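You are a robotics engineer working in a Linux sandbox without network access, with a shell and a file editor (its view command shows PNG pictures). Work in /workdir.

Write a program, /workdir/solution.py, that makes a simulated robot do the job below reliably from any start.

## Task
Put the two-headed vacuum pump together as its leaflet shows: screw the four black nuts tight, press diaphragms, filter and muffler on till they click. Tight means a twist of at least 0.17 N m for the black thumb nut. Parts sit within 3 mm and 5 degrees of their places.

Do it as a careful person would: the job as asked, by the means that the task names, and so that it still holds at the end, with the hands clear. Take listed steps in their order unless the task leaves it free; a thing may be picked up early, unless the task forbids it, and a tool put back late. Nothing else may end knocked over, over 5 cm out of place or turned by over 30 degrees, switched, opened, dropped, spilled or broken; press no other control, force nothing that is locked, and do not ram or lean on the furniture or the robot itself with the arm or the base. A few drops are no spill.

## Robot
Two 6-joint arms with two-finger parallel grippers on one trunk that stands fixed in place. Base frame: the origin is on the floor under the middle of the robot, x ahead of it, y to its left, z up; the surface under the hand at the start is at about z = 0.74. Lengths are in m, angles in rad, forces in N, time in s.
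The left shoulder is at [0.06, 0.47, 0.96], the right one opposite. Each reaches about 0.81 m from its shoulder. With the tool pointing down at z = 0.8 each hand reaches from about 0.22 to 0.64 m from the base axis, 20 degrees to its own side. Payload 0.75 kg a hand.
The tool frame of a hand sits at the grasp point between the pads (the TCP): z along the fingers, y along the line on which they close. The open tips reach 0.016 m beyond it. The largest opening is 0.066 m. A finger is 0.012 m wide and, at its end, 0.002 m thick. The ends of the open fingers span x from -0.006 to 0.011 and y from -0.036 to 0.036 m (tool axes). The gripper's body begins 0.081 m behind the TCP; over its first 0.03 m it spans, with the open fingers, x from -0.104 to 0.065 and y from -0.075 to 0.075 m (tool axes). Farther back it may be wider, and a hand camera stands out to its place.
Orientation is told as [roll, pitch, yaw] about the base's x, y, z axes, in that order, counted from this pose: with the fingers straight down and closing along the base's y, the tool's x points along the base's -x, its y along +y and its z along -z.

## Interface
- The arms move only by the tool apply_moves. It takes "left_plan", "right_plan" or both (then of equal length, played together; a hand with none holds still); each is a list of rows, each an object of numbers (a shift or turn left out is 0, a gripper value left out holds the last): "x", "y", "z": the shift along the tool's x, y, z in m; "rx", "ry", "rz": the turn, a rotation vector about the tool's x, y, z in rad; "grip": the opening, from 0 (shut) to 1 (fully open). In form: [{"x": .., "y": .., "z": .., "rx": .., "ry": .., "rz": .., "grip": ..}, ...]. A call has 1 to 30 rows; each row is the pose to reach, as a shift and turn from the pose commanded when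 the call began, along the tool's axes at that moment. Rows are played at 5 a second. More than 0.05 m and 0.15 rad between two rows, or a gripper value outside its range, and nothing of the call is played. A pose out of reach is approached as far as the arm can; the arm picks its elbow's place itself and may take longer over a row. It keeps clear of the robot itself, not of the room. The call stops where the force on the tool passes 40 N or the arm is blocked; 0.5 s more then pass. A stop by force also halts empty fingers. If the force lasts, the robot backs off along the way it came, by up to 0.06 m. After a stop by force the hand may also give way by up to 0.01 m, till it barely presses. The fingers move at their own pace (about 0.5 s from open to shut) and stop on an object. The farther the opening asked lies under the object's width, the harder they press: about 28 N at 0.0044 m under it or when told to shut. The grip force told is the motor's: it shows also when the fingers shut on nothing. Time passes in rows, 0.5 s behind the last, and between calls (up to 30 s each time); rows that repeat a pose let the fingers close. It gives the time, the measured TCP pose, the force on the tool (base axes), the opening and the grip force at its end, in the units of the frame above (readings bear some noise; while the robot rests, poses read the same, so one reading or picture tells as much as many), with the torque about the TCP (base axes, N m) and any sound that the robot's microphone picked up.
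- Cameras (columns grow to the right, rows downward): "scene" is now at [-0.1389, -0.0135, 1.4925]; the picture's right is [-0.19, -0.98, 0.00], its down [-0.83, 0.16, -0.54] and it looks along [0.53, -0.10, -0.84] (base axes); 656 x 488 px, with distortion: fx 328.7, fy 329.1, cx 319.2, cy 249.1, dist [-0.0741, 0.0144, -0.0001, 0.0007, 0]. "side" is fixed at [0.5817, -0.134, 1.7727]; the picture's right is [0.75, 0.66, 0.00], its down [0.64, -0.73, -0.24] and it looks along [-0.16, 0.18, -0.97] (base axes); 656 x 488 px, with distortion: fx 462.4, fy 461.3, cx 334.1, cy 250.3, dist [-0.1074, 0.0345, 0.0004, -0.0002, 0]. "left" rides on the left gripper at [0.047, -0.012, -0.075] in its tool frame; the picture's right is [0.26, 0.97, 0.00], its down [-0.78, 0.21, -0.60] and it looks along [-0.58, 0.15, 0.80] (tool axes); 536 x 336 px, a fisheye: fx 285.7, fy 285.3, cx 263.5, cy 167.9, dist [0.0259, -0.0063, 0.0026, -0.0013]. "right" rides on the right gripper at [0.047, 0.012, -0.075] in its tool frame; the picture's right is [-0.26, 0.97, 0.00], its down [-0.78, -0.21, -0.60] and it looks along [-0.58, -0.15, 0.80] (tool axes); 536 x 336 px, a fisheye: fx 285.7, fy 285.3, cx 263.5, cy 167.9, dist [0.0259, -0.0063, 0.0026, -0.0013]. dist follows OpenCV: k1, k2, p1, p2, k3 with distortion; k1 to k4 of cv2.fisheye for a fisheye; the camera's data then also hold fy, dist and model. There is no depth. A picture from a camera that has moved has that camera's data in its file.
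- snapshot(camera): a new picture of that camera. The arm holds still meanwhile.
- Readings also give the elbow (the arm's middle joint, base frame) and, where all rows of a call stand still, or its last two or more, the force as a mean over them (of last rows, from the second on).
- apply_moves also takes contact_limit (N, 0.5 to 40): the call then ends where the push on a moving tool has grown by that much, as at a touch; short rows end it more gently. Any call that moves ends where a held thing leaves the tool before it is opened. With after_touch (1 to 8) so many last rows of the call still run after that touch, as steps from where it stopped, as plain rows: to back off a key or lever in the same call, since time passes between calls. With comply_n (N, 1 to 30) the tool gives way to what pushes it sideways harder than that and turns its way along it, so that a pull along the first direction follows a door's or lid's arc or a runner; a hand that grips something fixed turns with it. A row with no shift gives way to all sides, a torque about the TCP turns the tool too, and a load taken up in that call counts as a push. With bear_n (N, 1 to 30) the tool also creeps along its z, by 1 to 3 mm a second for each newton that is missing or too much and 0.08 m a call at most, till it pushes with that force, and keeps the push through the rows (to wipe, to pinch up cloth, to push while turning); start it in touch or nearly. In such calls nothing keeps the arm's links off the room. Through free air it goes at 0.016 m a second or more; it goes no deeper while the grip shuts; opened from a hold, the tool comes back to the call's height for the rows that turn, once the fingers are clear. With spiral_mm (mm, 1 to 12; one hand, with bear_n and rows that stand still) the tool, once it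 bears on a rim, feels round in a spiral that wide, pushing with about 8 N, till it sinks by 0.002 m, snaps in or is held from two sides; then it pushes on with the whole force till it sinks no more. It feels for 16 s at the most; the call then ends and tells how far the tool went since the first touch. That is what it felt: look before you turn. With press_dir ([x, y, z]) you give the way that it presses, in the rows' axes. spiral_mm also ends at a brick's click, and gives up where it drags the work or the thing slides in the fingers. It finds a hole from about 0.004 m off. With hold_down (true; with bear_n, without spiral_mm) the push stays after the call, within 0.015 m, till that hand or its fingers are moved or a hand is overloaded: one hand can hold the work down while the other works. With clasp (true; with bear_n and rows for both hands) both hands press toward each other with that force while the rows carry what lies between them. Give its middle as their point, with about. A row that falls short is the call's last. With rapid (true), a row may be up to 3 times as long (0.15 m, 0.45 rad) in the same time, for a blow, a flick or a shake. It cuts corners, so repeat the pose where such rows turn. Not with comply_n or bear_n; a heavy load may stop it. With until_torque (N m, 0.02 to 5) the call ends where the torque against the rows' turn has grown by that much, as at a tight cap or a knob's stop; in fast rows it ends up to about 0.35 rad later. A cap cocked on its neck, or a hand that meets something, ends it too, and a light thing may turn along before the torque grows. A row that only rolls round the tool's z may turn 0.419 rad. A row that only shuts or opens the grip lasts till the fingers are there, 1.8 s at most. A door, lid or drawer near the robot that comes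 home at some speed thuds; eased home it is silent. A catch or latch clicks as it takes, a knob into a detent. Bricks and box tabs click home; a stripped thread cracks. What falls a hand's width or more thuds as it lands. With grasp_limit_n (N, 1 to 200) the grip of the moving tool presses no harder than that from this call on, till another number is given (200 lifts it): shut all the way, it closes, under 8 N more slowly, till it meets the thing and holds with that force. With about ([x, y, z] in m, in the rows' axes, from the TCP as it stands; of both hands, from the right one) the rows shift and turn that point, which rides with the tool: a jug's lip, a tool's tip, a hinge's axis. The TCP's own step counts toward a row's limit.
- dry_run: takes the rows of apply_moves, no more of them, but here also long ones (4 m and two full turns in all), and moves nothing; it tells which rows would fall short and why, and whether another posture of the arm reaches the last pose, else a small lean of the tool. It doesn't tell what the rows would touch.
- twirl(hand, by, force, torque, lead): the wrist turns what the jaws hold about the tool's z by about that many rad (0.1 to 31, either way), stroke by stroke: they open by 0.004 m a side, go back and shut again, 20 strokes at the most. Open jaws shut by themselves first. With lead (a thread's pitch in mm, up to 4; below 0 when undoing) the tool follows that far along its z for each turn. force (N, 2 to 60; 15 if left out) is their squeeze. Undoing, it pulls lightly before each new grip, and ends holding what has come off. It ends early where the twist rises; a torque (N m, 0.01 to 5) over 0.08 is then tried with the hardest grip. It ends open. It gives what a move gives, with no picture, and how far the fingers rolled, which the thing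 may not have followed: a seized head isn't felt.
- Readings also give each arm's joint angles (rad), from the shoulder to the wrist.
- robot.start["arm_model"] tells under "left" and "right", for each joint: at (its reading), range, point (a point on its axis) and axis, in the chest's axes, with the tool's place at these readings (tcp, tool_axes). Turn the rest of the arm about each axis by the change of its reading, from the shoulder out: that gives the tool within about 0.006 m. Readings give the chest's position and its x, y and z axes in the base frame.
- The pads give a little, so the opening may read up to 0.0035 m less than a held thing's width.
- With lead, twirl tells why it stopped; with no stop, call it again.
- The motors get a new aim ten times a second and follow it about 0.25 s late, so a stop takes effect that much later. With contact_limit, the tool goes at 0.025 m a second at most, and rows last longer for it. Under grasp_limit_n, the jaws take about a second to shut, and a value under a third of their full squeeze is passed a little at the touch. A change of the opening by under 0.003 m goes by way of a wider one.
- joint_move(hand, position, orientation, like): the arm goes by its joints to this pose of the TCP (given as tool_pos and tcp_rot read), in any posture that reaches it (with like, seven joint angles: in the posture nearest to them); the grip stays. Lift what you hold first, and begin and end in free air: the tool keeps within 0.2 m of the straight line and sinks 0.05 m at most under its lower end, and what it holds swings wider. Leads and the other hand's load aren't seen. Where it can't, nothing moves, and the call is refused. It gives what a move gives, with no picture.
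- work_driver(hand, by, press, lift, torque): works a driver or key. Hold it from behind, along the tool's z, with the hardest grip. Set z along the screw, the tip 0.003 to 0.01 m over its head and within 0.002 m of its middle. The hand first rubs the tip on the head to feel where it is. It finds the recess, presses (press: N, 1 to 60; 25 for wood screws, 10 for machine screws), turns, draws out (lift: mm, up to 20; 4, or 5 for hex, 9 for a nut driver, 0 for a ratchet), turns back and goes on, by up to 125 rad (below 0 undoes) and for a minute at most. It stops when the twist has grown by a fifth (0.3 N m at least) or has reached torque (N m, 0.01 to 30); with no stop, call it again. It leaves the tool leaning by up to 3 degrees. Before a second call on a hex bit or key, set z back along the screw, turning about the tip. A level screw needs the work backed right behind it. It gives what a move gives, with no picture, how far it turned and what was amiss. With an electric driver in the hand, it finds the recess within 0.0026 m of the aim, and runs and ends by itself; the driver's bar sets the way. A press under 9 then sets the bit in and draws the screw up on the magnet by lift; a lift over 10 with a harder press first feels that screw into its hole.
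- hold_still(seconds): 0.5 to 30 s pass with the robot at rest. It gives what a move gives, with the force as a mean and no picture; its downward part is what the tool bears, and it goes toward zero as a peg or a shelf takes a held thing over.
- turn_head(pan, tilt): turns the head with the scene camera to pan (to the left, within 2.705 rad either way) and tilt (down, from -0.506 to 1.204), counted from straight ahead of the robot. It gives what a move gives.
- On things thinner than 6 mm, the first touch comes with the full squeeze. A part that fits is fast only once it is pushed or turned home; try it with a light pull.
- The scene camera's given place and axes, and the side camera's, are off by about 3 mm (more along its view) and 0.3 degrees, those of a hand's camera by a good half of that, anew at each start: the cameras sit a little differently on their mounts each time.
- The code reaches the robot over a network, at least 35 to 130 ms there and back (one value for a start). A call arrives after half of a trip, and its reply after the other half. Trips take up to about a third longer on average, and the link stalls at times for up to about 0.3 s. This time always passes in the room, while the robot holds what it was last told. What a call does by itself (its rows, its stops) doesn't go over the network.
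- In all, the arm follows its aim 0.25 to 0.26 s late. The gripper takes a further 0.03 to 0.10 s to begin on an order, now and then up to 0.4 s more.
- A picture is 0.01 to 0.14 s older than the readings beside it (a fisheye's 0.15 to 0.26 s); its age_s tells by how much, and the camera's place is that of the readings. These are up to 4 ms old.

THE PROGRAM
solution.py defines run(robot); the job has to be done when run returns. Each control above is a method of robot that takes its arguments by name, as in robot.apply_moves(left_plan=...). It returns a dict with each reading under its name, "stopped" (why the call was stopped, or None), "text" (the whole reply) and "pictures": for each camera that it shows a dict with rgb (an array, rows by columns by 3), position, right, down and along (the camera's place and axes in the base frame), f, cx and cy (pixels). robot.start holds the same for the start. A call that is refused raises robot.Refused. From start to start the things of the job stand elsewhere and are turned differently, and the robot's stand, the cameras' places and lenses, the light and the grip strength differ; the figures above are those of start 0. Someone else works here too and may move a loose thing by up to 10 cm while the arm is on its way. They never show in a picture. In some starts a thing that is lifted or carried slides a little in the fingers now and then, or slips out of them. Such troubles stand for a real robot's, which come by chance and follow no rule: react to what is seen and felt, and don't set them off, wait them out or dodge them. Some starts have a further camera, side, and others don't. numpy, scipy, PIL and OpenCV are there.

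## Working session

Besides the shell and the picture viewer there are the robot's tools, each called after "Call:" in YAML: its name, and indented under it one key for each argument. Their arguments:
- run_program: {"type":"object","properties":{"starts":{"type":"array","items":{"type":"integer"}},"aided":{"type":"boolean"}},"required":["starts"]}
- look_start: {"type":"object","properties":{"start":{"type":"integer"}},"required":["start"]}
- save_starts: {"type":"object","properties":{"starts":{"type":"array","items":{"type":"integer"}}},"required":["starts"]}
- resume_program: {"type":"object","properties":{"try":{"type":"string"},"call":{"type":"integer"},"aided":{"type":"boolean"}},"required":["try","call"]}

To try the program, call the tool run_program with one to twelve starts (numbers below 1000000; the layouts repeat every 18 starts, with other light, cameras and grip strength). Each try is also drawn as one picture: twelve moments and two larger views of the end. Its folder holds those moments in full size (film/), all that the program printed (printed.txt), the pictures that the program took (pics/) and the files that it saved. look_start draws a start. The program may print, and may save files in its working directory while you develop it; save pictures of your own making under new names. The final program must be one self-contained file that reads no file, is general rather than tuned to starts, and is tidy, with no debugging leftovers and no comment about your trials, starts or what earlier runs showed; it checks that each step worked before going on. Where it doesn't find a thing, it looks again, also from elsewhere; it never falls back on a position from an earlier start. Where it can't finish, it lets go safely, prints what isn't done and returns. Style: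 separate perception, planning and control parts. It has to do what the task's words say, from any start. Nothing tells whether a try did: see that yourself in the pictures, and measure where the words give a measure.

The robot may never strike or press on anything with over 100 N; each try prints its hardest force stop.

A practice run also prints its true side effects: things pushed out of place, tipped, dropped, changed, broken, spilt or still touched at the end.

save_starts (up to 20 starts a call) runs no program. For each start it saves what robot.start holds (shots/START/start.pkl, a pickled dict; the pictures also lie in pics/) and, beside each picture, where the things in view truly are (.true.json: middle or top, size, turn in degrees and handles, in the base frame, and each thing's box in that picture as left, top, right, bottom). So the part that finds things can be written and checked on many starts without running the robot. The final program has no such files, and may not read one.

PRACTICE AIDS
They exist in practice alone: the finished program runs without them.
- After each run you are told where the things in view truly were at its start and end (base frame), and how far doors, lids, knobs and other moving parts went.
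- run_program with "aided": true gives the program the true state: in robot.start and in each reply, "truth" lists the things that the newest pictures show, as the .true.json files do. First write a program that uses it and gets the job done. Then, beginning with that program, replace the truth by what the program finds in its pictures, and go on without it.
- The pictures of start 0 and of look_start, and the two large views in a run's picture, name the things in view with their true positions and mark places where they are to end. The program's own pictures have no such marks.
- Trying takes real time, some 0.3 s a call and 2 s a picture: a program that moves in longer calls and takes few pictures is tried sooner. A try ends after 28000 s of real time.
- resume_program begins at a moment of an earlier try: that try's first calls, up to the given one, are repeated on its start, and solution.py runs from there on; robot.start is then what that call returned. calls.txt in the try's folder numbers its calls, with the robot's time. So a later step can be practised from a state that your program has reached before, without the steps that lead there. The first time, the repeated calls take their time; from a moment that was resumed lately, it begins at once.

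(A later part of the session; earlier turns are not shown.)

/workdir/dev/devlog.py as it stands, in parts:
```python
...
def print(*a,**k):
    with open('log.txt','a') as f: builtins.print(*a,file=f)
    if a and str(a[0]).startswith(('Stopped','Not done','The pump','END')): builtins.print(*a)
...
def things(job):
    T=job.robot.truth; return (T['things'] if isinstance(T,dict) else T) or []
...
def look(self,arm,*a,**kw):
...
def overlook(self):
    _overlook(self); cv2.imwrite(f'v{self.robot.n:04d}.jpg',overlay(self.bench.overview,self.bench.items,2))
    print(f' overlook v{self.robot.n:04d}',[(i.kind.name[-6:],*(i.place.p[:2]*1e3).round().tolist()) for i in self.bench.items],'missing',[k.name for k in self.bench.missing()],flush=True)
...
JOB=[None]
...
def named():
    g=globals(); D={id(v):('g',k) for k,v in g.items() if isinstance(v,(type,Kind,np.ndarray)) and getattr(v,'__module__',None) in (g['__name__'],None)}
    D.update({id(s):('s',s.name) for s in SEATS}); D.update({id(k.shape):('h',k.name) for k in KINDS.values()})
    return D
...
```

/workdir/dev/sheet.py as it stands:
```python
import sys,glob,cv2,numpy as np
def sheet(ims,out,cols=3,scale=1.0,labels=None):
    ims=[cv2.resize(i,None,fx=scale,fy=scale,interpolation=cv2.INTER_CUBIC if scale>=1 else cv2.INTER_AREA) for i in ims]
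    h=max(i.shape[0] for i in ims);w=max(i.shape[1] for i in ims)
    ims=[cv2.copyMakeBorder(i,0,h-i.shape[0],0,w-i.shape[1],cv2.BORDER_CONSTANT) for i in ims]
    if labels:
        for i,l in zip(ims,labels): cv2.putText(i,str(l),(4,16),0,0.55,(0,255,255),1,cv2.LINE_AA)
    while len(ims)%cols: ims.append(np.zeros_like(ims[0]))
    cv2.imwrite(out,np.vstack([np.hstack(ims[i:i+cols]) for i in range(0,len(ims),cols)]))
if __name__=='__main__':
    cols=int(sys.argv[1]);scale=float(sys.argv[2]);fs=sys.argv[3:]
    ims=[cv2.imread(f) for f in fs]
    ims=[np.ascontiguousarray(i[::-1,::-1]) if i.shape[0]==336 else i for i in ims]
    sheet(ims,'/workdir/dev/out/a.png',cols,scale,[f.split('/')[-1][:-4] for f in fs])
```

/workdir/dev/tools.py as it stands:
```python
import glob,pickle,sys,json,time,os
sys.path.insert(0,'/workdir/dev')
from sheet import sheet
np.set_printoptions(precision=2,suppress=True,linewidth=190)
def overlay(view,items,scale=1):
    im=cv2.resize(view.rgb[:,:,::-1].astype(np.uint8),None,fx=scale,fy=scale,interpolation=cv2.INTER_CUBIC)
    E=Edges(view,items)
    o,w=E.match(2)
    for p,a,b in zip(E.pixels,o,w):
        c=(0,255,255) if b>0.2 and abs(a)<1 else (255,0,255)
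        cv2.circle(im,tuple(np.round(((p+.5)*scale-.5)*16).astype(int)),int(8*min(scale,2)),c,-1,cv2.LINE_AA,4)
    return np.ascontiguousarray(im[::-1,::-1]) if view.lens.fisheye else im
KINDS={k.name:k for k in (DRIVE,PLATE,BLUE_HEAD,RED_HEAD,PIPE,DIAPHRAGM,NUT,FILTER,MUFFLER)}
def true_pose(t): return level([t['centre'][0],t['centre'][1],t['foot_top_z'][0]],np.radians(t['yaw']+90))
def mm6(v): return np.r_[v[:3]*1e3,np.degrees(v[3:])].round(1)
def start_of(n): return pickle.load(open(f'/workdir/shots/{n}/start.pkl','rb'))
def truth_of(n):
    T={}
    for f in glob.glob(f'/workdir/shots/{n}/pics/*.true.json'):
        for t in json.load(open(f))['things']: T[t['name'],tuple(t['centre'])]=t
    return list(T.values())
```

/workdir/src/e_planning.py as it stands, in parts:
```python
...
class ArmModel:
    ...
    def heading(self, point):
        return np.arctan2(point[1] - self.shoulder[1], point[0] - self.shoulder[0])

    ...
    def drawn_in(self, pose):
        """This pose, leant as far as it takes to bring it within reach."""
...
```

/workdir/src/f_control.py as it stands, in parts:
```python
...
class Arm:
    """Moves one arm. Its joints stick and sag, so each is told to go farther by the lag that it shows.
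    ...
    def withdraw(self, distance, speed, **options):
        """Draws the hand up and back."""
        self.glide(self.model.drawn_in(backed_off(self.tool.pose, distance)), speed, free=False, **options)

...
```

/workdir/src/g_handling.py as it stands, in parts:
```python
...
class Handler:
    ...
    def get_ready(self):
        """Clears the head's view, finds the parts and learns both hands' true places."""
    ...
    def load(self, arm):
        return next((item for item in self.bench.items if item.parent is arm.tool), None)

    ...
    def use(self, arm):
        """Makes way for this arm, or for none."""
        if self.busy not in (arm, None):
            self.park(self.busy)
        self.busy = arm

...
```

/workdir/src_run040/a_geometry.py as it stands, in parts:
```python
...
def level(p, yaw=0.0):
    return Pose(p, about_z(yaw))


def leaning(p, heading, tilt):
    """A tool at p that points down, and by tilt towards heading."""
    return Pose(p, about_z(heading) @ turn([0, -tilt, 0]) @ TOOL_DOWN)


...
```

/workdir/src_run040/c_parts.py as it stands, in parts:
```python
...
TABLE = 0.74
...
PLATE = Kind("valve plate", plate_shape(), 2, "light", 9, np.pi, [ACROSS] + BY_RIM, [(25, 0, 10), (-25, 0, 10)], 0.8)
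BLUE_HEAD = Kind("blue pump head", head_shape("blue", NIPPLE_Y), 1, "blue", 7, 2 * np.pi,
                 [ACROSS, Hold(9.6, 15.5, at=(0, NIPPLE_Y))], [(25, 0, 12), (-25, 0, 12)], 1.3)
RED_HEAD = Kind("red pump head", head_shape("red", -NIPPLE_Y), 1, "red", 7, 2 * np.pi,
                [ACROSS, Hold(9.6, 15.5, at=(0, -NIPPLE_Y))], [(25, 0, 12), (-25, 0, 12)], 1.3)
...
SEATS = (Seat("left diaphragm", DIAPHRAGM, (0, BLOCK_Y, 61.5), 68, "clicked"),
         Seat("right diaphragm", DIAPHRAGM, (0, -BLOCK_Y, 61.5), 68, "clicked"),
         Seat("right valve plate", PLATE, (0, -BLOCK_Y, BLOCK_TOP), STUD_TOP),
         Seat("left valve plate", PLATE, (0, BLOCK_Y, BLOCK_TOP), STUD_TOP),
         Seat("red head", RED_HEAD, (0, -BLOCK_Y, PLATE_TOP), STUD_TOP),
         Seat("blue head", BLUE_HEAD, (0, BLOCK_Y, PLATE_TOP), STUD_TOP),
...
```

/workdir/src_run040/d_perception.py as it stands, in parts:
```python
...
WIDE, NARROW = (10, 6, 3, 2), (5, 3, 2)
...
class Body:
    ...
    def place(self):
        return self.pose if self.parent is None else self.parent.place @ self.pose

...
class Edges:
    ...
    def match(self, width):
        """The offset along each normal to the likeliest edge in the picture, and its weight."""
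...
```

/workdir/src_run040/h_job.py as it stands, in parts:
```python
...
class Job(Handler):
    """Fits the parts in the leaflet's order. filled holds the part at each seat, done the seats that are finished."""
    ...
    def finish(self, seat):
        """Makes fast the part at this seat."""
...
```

View /workdir/dev/out/a.png

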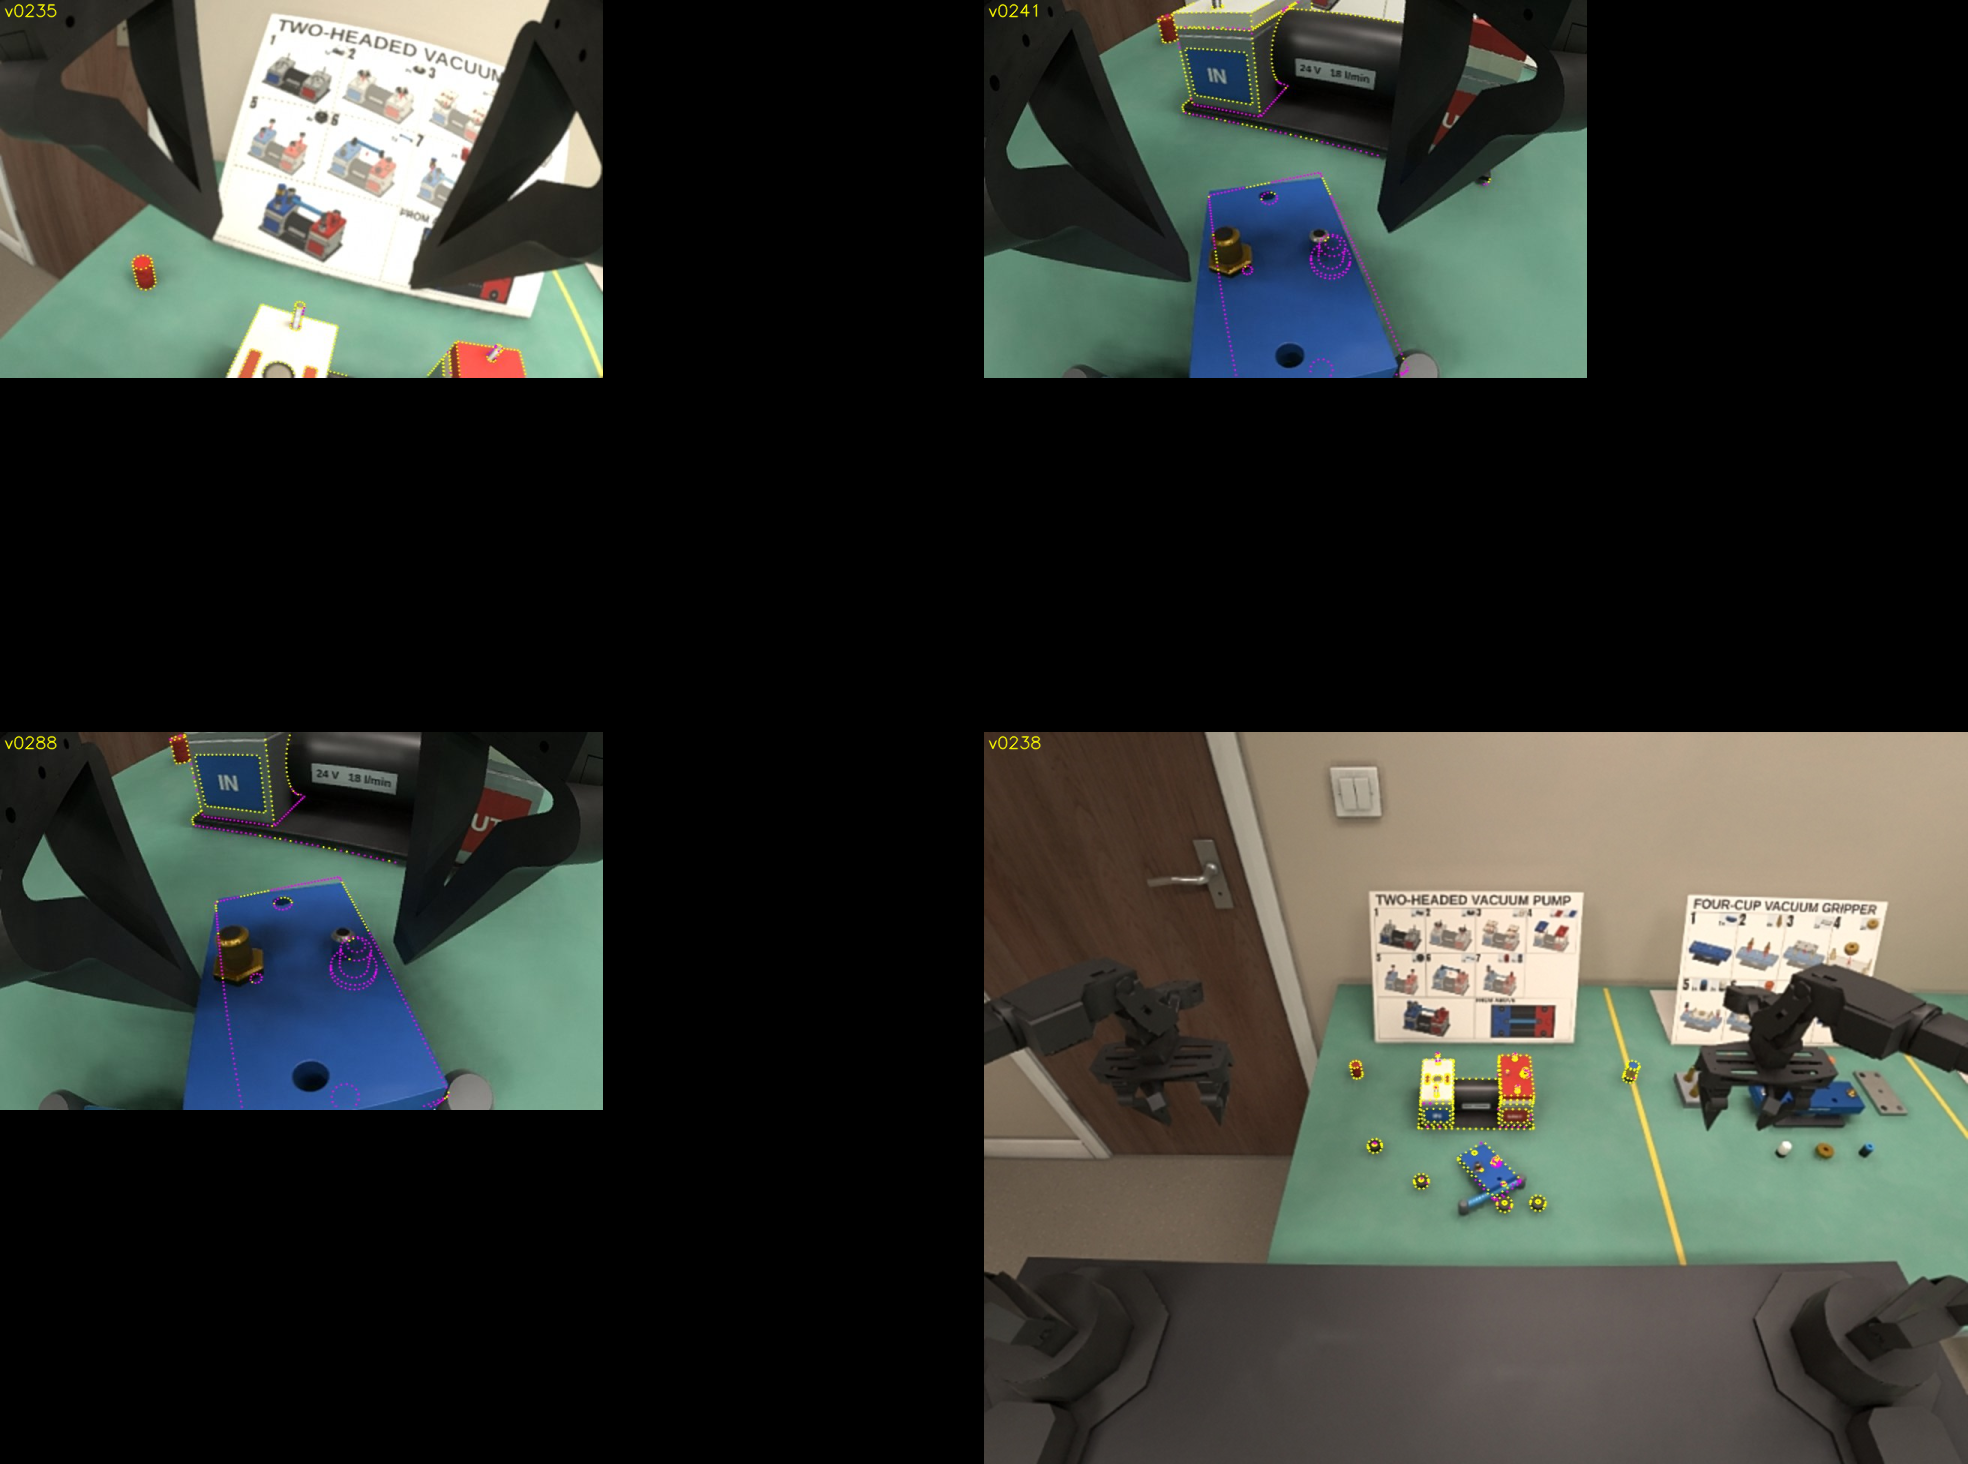

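```bash
cd /workdir; cat > dev/t19.py <<'E'
import glob,re,collections
n=0; carries=collections.Counter()
for f in sorted(glob.glob('runs/0*_start*/log.txt')):
    run=f.split('/')[1]
    if int(run[:3])<26: continue
    n+=1; cur=None; zs=[]; ev=[]; since=[]
    for l in open(f):
        m=re.match(r'== CHECKPOINT (\d+) \S+ \S+ \S+ [^:]+: (.*) from \[(.*?)\] (.) cost \S+ tilt (\d+) hold (\d) to \[(.*)\]',l)
        if l.startswith('== CHECK'):
            if cur and len(zs)>1 and max(zs)-min(zs)>3: ev.append(f'{cur[:12]}:slide{zs}')
            cur=m and m.group(2).split()[-1]+('>mat' if m.group(7).split()[-1].startswith('740') else '>seat'); zs=[]
            if cur: carries[cur]+=1
        g=re.search(r'grip \[ *(\S+) +(\S+) +(\S+) *\]',l)
        if g: zs.append(float(g.group(3)))
        if 'slipped out' in l or 'slid down' in l: ev.append(f'{cur}:OUT{"(nipple)" if "slid " in l else ""} after {len(zs)} looks')
    if ev: print(run,ev)
print(n,carries)
E
python3 dev/t19.py
```

```text
026_start40 ['plate>seat:OUT after 0 looks', 'plate>seat:slide[20.2, 25.2, 25.2]']
026_start41 ['head>mat:slide[18.0, 23.0]', 'head>seat:slide[20.2, 26.0, 26.0, 26.1, 26.1]']
031_start63 ['head>mat:slide[20.1, 25.6]', 'head>mat:OUT after 1 looks']
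037_start82 ['plate>seat:OUT after 1 looks', 'plate>seat:OUT after 0 looks']
038_start64 ['head>mat:slide[18.8, 22.5]']
038_start77 ['nut>seat:slide[23.9, 23.9, 20.8, 21.7, 22.3, 22.4, 22.5]']
039_start100 ['plate>seat:slide[19.3, 19.3, 26.2]', 'head>seat:slide[18.2, 25.0, 25.0]']
039_start105 ['plate>seat:OUT after 1 looks', 'head>mat:slide[19.2, 26.0]']
039_start107 ['plate>seat:OUT after 0 looks']
040_start113 ['head>seat:slide[19.5, 25.0, 25.1]']
040_start121 ['head>mat:OUT after 1 looks']
040_start123 ['filter>seat:slide[32.7, 36.2, 36.2]']
041_start124 ['plate>seat:slide[20.0, 23.5, 23.6]']
041_start125 ['plate>seat:slide[20.7, 24.7, 24.9]', 'head>mat:slide[17.9, 23.9]']
041_start127 ['head>seat:OUT after 1 looks']
041_start129 ['head>mat:OUT(nipple) after 0 looks']
041_start133 ['diaphragm>se:slide[22.4, 25.7, 25.6]', 'plate>seat:OUT after 1 looks', 'head>mat:slide[18.7, 22.4]']
66 Counter({'nut>seat': 218, 'diaphragm>seat': 141, 'head>mat': 135, 'head>seat': 125, 'plate>seat': 124, 'pipe>seat': 63, 'filter>seat': 52, 'muffler>seat': 52, 'muffler>mat': 51, 'plate>mat': 44, 'pipe>mat': 39, 'diaphragm>mat': 13, 'drive>mat': 13, 'filter>mat': 6})
```

```bash
cd /workdir; for r in 031_start63 037_start82 039_start105 040_start121 041_start127 041_start133 026_start40 039_start107; do echo "== $r"; grep -B4 "slipped out" runs/$r/log.txt | cut -c1-175 | grep -v PLACE; done; cat dev/x_none.py dev/x_skip.py dev/build.py dev/base.py; ls dev
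```

```text
== 031_start63
 look v0210 t326.5 r B0.76 jump [ 0.  -0.  -0.4 -0.  -0.  -0. ] 
 look v0213 t328.9 r B0.75 jump [ 0.   0.   0.3 -0.   0.  -0. ] 
 look v0218 t334.4 r B0.75 jump [0. 0. 0. 0. 0. 0.] head291:0.9 | grip [ 5.4 -0.2 19. ] at [ -21.4 -256.8   13.8    0.1    0.1    1.3] 
   ! call 220 t=339.1 stopped in row 15 (right hand): the held thing left the tool; the commanded pose is now the measured one ['stopped in row 15 (right hand): the held thing
blue head: the blue pump head slipped out of the fingers; trying again.
== 037_start82
 look v0107 t157.4 r B0.59 jump [ 0.  -0.1  1.1  0.  -0.1  0. ] driv50:0.5
 look v0111 t161.4 r B0.72 jump [ 0.1 -0.2 -0.4  0.1  0.1  0. ] driv48:0.7 plat298:0.9 | grip [ 5.6 -0.1 17.6] at [ -16.  -172.2   13.3   -0.     0.1    0.5] TRUE [ -16. -169.
   ! call 112 t=164.2 stopped in row 5 (right hand): the held thing left the tool; the commanded pose is now the measured one ['stopped in row 5 (right hand): the held thing l
right valve plate: the valve plate slipped out of the fingers; trying again.
--
 look v0157 t214.7 l B0.64 jump [ 0.1  0.  -0.4  0.  -0.  -0. ] driv33:0.5
   ! call 161 t=220.1 stopped in row 4 (left hand): the held thing left the tool; the commanded pose is now the measured one ['stopped in row 4 (left hand): the held thing lef
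left valve plate: the valve plate slipped out of the fingers; trying again.
== 039_start105
 look v0108 t150.1 l B0.64 jump [ 0.   0.1  0.   0.1 -0.  -0. ] driv34:0.5
 look v0112 t154.2 l B0.64 jump [ 0.   0.1 -0.1 -0.1 -0.   0. ] driv41:0.5 plat310:1.0 | grip [ 7.1  0.2 18.9] at [ 25.5 177.9  14.9  -0.3   0.7 176.8] TRUE [ 26. 175.  14.] y
   ! call 113 t=157.2 stopped in row 5 (left hand): the held thing left the tool; the commanded pose is now the measured one ['stopped in row 5 (left hand): the held thing lef
left valve plate: the valve plate slipped out of the fingers; trying again.
== 040_start121
 look v0313 t475.1 r B0.85 jump [-0.1 -0.2 -0.1  0.  -0.  -0.1] head262:0.8 | grip [27.5 -1.8 24.2] at [   5.9 -274.1   13.1   -0.    -0.1  -30.5] 
   ! call 314 t=477.9 None ['heard: thud']
   ! call 315 t=478.9 stopped in row 3 (right hand): the held thing left the tool; the commanded pose is now the measured one ['stopped in row 3 (right hand): the held thing l
blue head: the blue pump head slipped out of the fingers; trying again.
== 041_start127
 look v0225 t309.7 l B0.83 jump [-0.   0.1 -0.3 -0.1 -0.   0. ] 
 look v0230 t314.7 l B0.75 jump [-0.1 -0.1 -0.   0.  -0.  -0. ] head291:0.9 | grip [ 6.1  0.3 18.6] at [-220.8   25.1   10.3    0.4    0.2   50.8] TRUE [-220.   25.   10.] yaw
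   ! call 232 t=320.5 stopped in row 10 (left hand): the held thing left the tool; the commanded pose is now the measured one ['stopped in row 10 (left hand): the held thing l
blue head: the blue pump head slipped out of the fingers; trying again.
== 041_start133
 look v0088 t126.1 r B0.62 jump [ 0.   0.  -0.  -0.  -0.1 -0. ] driv42:0.5
 look v0091 t129.2 r B0.72 jump [-0.3 -0.1 -0.1  0.   0.   0. ] plat299:1.0 | grip [ 5.9 -0.3 18.6] at [  17.5 -177.5   13.9   -0.     0.1  162.8] TRUE [  19. -176.   14.] yaw
   ! call 92 t=131.9 stopped in row 5 (right hand): the held thing left the tool; the commanded pose is now the measured one ['stopped in row 5 (right hand): the held thing le
right valve plate: the valve plate slipped out of the fingers; trying again.
== 026_start40
== CHECKPOINT 103 t146.4 cpu18 wall173 right valve plate: valve plate from [ 402. -219.] R cost 3 tilt 16 hold 0 to [541. -93. 806.]
 look v0107 t149.9 r B0.75 jump [-0.1  0.1  0.  -0.  -0.   0. ] 
 look v0109 t151.5 r B0.75 jump [-0.  -0.  -0.5  0.  -0.  -0. ] 
 look v0112 t153.8 r B0.75 jump [ 0.  -0.1 -0.2 -0.   0.1 -0. ] 
right valve plate: the valve plate slipped out of the fingers; trying again.
== 039_start107
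 look v0085 t145.7 r B0.70 jump [ 0.  -0.  -0.4 -0.  -0.1 -0.1] driv126:0.7
   ! call 89 t=151.9 stopped in row 4 (right hand): the held thing left the tool; the commanded pose is now the measured one ['stopped in row 4 (right hand): the held thing le
right valve plate: the valve plate slipped out of the fingers; trying again.
SCREW=lambda seat:False
SCREW=lambda seat:seat.name=='far right nut'
import sys,glob
src=''.join(open(f).read() for f in sorted(glob.glob('/workdir/src/*.py')))
if len(sys.argv)>1:
    src+='\n\n'+open('/workdir/dev/tools.py').read()+''.join(open('/workdir/dev/'+f).read() for f in sys.argv[1:])
open('/workdir/solution.py','w').write(src)
compile(src,'solution.py','exec')
import glob,pickle,sys,json,time,os
sys.path.insert(0,'/workdir/dev')
for _f in sorted(glob.glob('/workdir/src/*.py')): exec(compile(open(_f).read(),_f,'exec'))
exec(compile(open('/workdir/dev/tools.py').read(),'tools.py','exec'))
P.json
__pycache__
an1.py
an2.py
an3.py
base.py
build.py
calib.py
calib2.py
ck.py
col.py
crop.py
crops.py
det.py
det2.py
det3.py
devlog.py
ed.py
errm.py
fing.py
fits.pkl
hand0.py
lay.py
leaf.py
lib.py
lines.pkl
lines2.pkl
m1.py
m2.py
m3.py
m4.py
m5.py
models.py
out
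plan0.py
plan1.py
plan2.py
plan3.py
plan4.py
pnp0.py
sheet.py
sim.py
summ.sh
t1.py
t10.py
t11.py
t12.py
t13.py
t14.py
t15.py
t16.py
t17.py
t18.py
t19.py
t2.py
t3.py
t4.py
t5.py
t6.py
t7.py
t8.py
t9.py
t_seek.py
tools.py
x1.py
x2.py
x3.py
x4.py
x5.py
x6.py
x7.py
x8.py
x9.py
x_drop.py
x_hand.py
x_none.py
x_nut.py
x_rake.py
x_reach.py
x_skip.py
x_two.py
zoom.py
```

```bash
cd /workdir; df -h . | tail -1; cat dev/tools.py; cat dev/x_drop.py | head -30
```

```text
/dev/vda        252G   23G   59G  28% /
import glob,pickle,sys,json,time,os
sys.path.insert(0,'/workdir/dev')
from sheet import sheet
np.set_printoptions(precision=2,suppress=True,linewidth=190)
def overlay(view,items,scale=1):
    im=cv2.resize(view.rgb[:,:,::-1].astype(np.uint8),None,fx=scale,fy=scale,interpolation=cv2.INTER_CUBIC)
    E=Edges(view,items)
    o,w=E.match(2)
    for p,a,b in zip(E.pixels,o,w):
        c=(0,255,255) if b>0.2 and abs(a)<1 else (255,0,255)
        cv2.circle(im,tuple(np.round(((p+.5)*scale-.5)*16).astype(int)),int(8*min(scale,2)),c,-1,cv2.LINE_AA,4)
    return np.ascontiguousarray(im[::-1,::-1]) if view.lens.fisheye else im
KINDS={k.name:k for k in (DRIVE,PLATE,BLUE_HEAD,RED_HEAD,PIPE,DIAPHRAGM,NUT,FILTER,MUFFLER)}
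def true_pose(t): return level([t['centre'][0],t['centre'][1],t['foot_top_z'][0]],np.radians(t['yaw']+90))
def mm6(v): return np.r_[v[:3]*1e3,np.degrees(v[3:])].round(1)
def start_of(n): return pickle.load(open(f'/workdir/shots/{n}/start.pkl','rb'))
def truth_of(n):
    T={}
    for f in glob.glob(f'/workdir/shots/{n}/pics/*.true.json'):
        for t in json.load(open(f))['things']: T[t['name'],tuple(t['centre'])]=t
    return list(T.values())

def assemble(self):
    self.get_ready(); JOB[0]=self
    b=self.bench
    over_drive=abs(b.loose([PIPE])[0].place.yaw%np.pi-np.radians(3))<0.12
    todo=b.loose([NUT])+b.loose([PIPE])+b.loose([MUFFLER])+b.loose([FILTER])+b.loose([DIAPHRAGM])
    todo=todo+todo[:7]
    for k,old in enumerate(todo):
        C=b.loose([old.kind])
        if not C: continue
        item=old if old in C else C[0]
        seat=nearest_seat(b,item)
        plan=Errand(b,item,seat,self.models).relay()
        if plan is None: print('no plan',item.kind.name); continue
        arm=self.arm_for(plan); self.plan=plan
        try:
            self.take(arm,plan)
            h=(0.10,0.05,0.09)[k%3]
            t=plan.goal.shifted(h*UP)@item.pose.inv
            d=unit(np.cross(UP,arm.model.shoulder-t.p))*0.05
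            self.travel(arm,t.shifted(-d))
            P=[t.shifted(d*s) for s in np.linspace(-1,1,7)[1:]]
            arm.trace(P,free=False,opening=[0,0]+[plan.hold.width+0.002]*4)
            b.items.remove(item); arm.burden=0
            arm.grip(0.04)
            self.look(arm,WIDE)
            self.overlook()
            T=[x for x in things(self) if x['name']==item.kind.name]
            x=min(T,key=lambda x:np.linalg.norm(np.array(x['centre'])-plan.goal.p))
            print('DROP',item.kind.name,'h',h,'tool tilt',180-np.degrees(plan.grip.lean),'aim',plan.goal.p[:2],'->',x['centre'],'tilt',x['tilt'],x['foot_top_z'],'missing',[m.name for m in b.missing()])
```

```bash
cd /workdir; python3 -c "
import json,glob
f=glob.glob('shots/1000/pics/*scene*.true.json')[0]; print(json.load(open(f))['things'][0])"; ls runs/041_start127/pics | head -5; ls runs/041_start127/pics | wc -l; cat > dev/x_fall.py <<'E'

SCREW=lambda seat:False
import random
RNG=random.Random(int.from_bytes(os.urandom(4),'little')); FALL=dict(armed=False,fell=False,count=0)
_swing=Arm.swing; _play=Arm.play
def swing(self,target,**k):
    job=JOB[0]; it=job and job.load(self)
    FALL['armed']=bool(it and it.kind in (PLATE,RED_HEAD,BLUE_HEAD) and RNG.random()<P_FALL and job.plan.goal is not None)
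    try: return _swing(self,target,**k)
    finally: FALL['armed']=False
def play(self,orders,opening=None,**k):
    if not FALL['armed']: return _play(self,orders,opening,**k)
    FALL['armed']=False; n=RNG.randrange(1,len(orders)); orders=orders[:n+2]
    w=self.opening; _play(self,orders,[0.0]*n+[min(w+.005,.066)]*(len(orders)-n),**k)
    _play(self,[self.order],min(w+.01,.066)); _play(self,[self.order]*2,0.0)
    FALL['fell']=True; FALL['count']+=1; print(f'FALL row {n} of',len(orders)); return False
Arm.swing=swing; Arm.play=play
P_FALL=0.5
def dump(job,tag,view):
    D=named()
    class P(pickle.Pickler):
        def persistent_id(s,o): return ('r',) if o is job.robot else D.get(id(o))
    with open(f'fall_{job.robot.n:04d}_{tag}.pkl','wb') as f: P(f).dump((job,view,things(job)))
class Done(BaseException): pass
_recover=Job.recover
def recover(self,seat,trouble):
    fell,FALL['fell']=FALL['fell'],False; kind=self.plan.item.kind
    _recover(self,seat,trouble)
    if not fell: return
    self.overlook(); T=[t for t in things(self) if t['name'] in KINDS]
    fitted=[i.place.p for i in self.filled.values()]
    bad=[t for t in T if t['tilt']>3 or (t['foot_top_z'][0]>.743 and not any(np.hypot(*(p-t['centre'])[:2])<.01 and abs(p[2]-t['foot_top_z'][0])<.003 for p in fitted))]
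    print('FELL',kind.name,'BAD' if bad else 'fine',[(t['name'],t['centre'],t['yaw'],t['tilt'],t['foot_top_z']) for t in bad])
    if bad and COLLECT:
        dump(self,'head',self.bench.overview); t=([t for t in bad if t['name']==kind.name]+bad)[0]; c=np.array(t['centre'])
        for arm in sorted(self.arms,key=lambda a:np.linalg.norm(a.model.shoulder-c)):
            self.use(arm); h=arm.model.heading(c)
            for back,height,tilt in ((0.11,0.16,0.4),(0.04,0.13,0.3)):
                pose=arm.model.drawn_in(leaning(level([*c[:2],max(TABLE,c[2]-.02)],h)([-back,0,height]),h,tilt))
                try:
                    arm.withdraw(0.03,0.1); arm.swing(pose,opening=.066,rest=1); v=self.look(arm,WIDE); dump(self,arm.side[0],v)
                except Trouble as e: print(e)
        raise Done
Job.recover=recover
COLLECT=True
def assemble(self):
    self.get_ready()
    try:
        for seat in SEATS[:6]: self.finish(seat)
    except Done: pass
    self.use(None)
Job.assemble=assemble
E
python3 dev/build.py devlog.py x_fall.py
```

```text
{'name': 'valve plate', 'centre': [0.55, 0.145, 0.745], 'size': [0.056, 0.1, 0.01], 'yaw': -88.0, 'tilt': 0, 'foot_top_z': [0.74, 0.75], 'box': [231, 225, 252, 255]}
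000_left.json
000_left.png
000_right.json
000_right.png
000_scene.json
206
```

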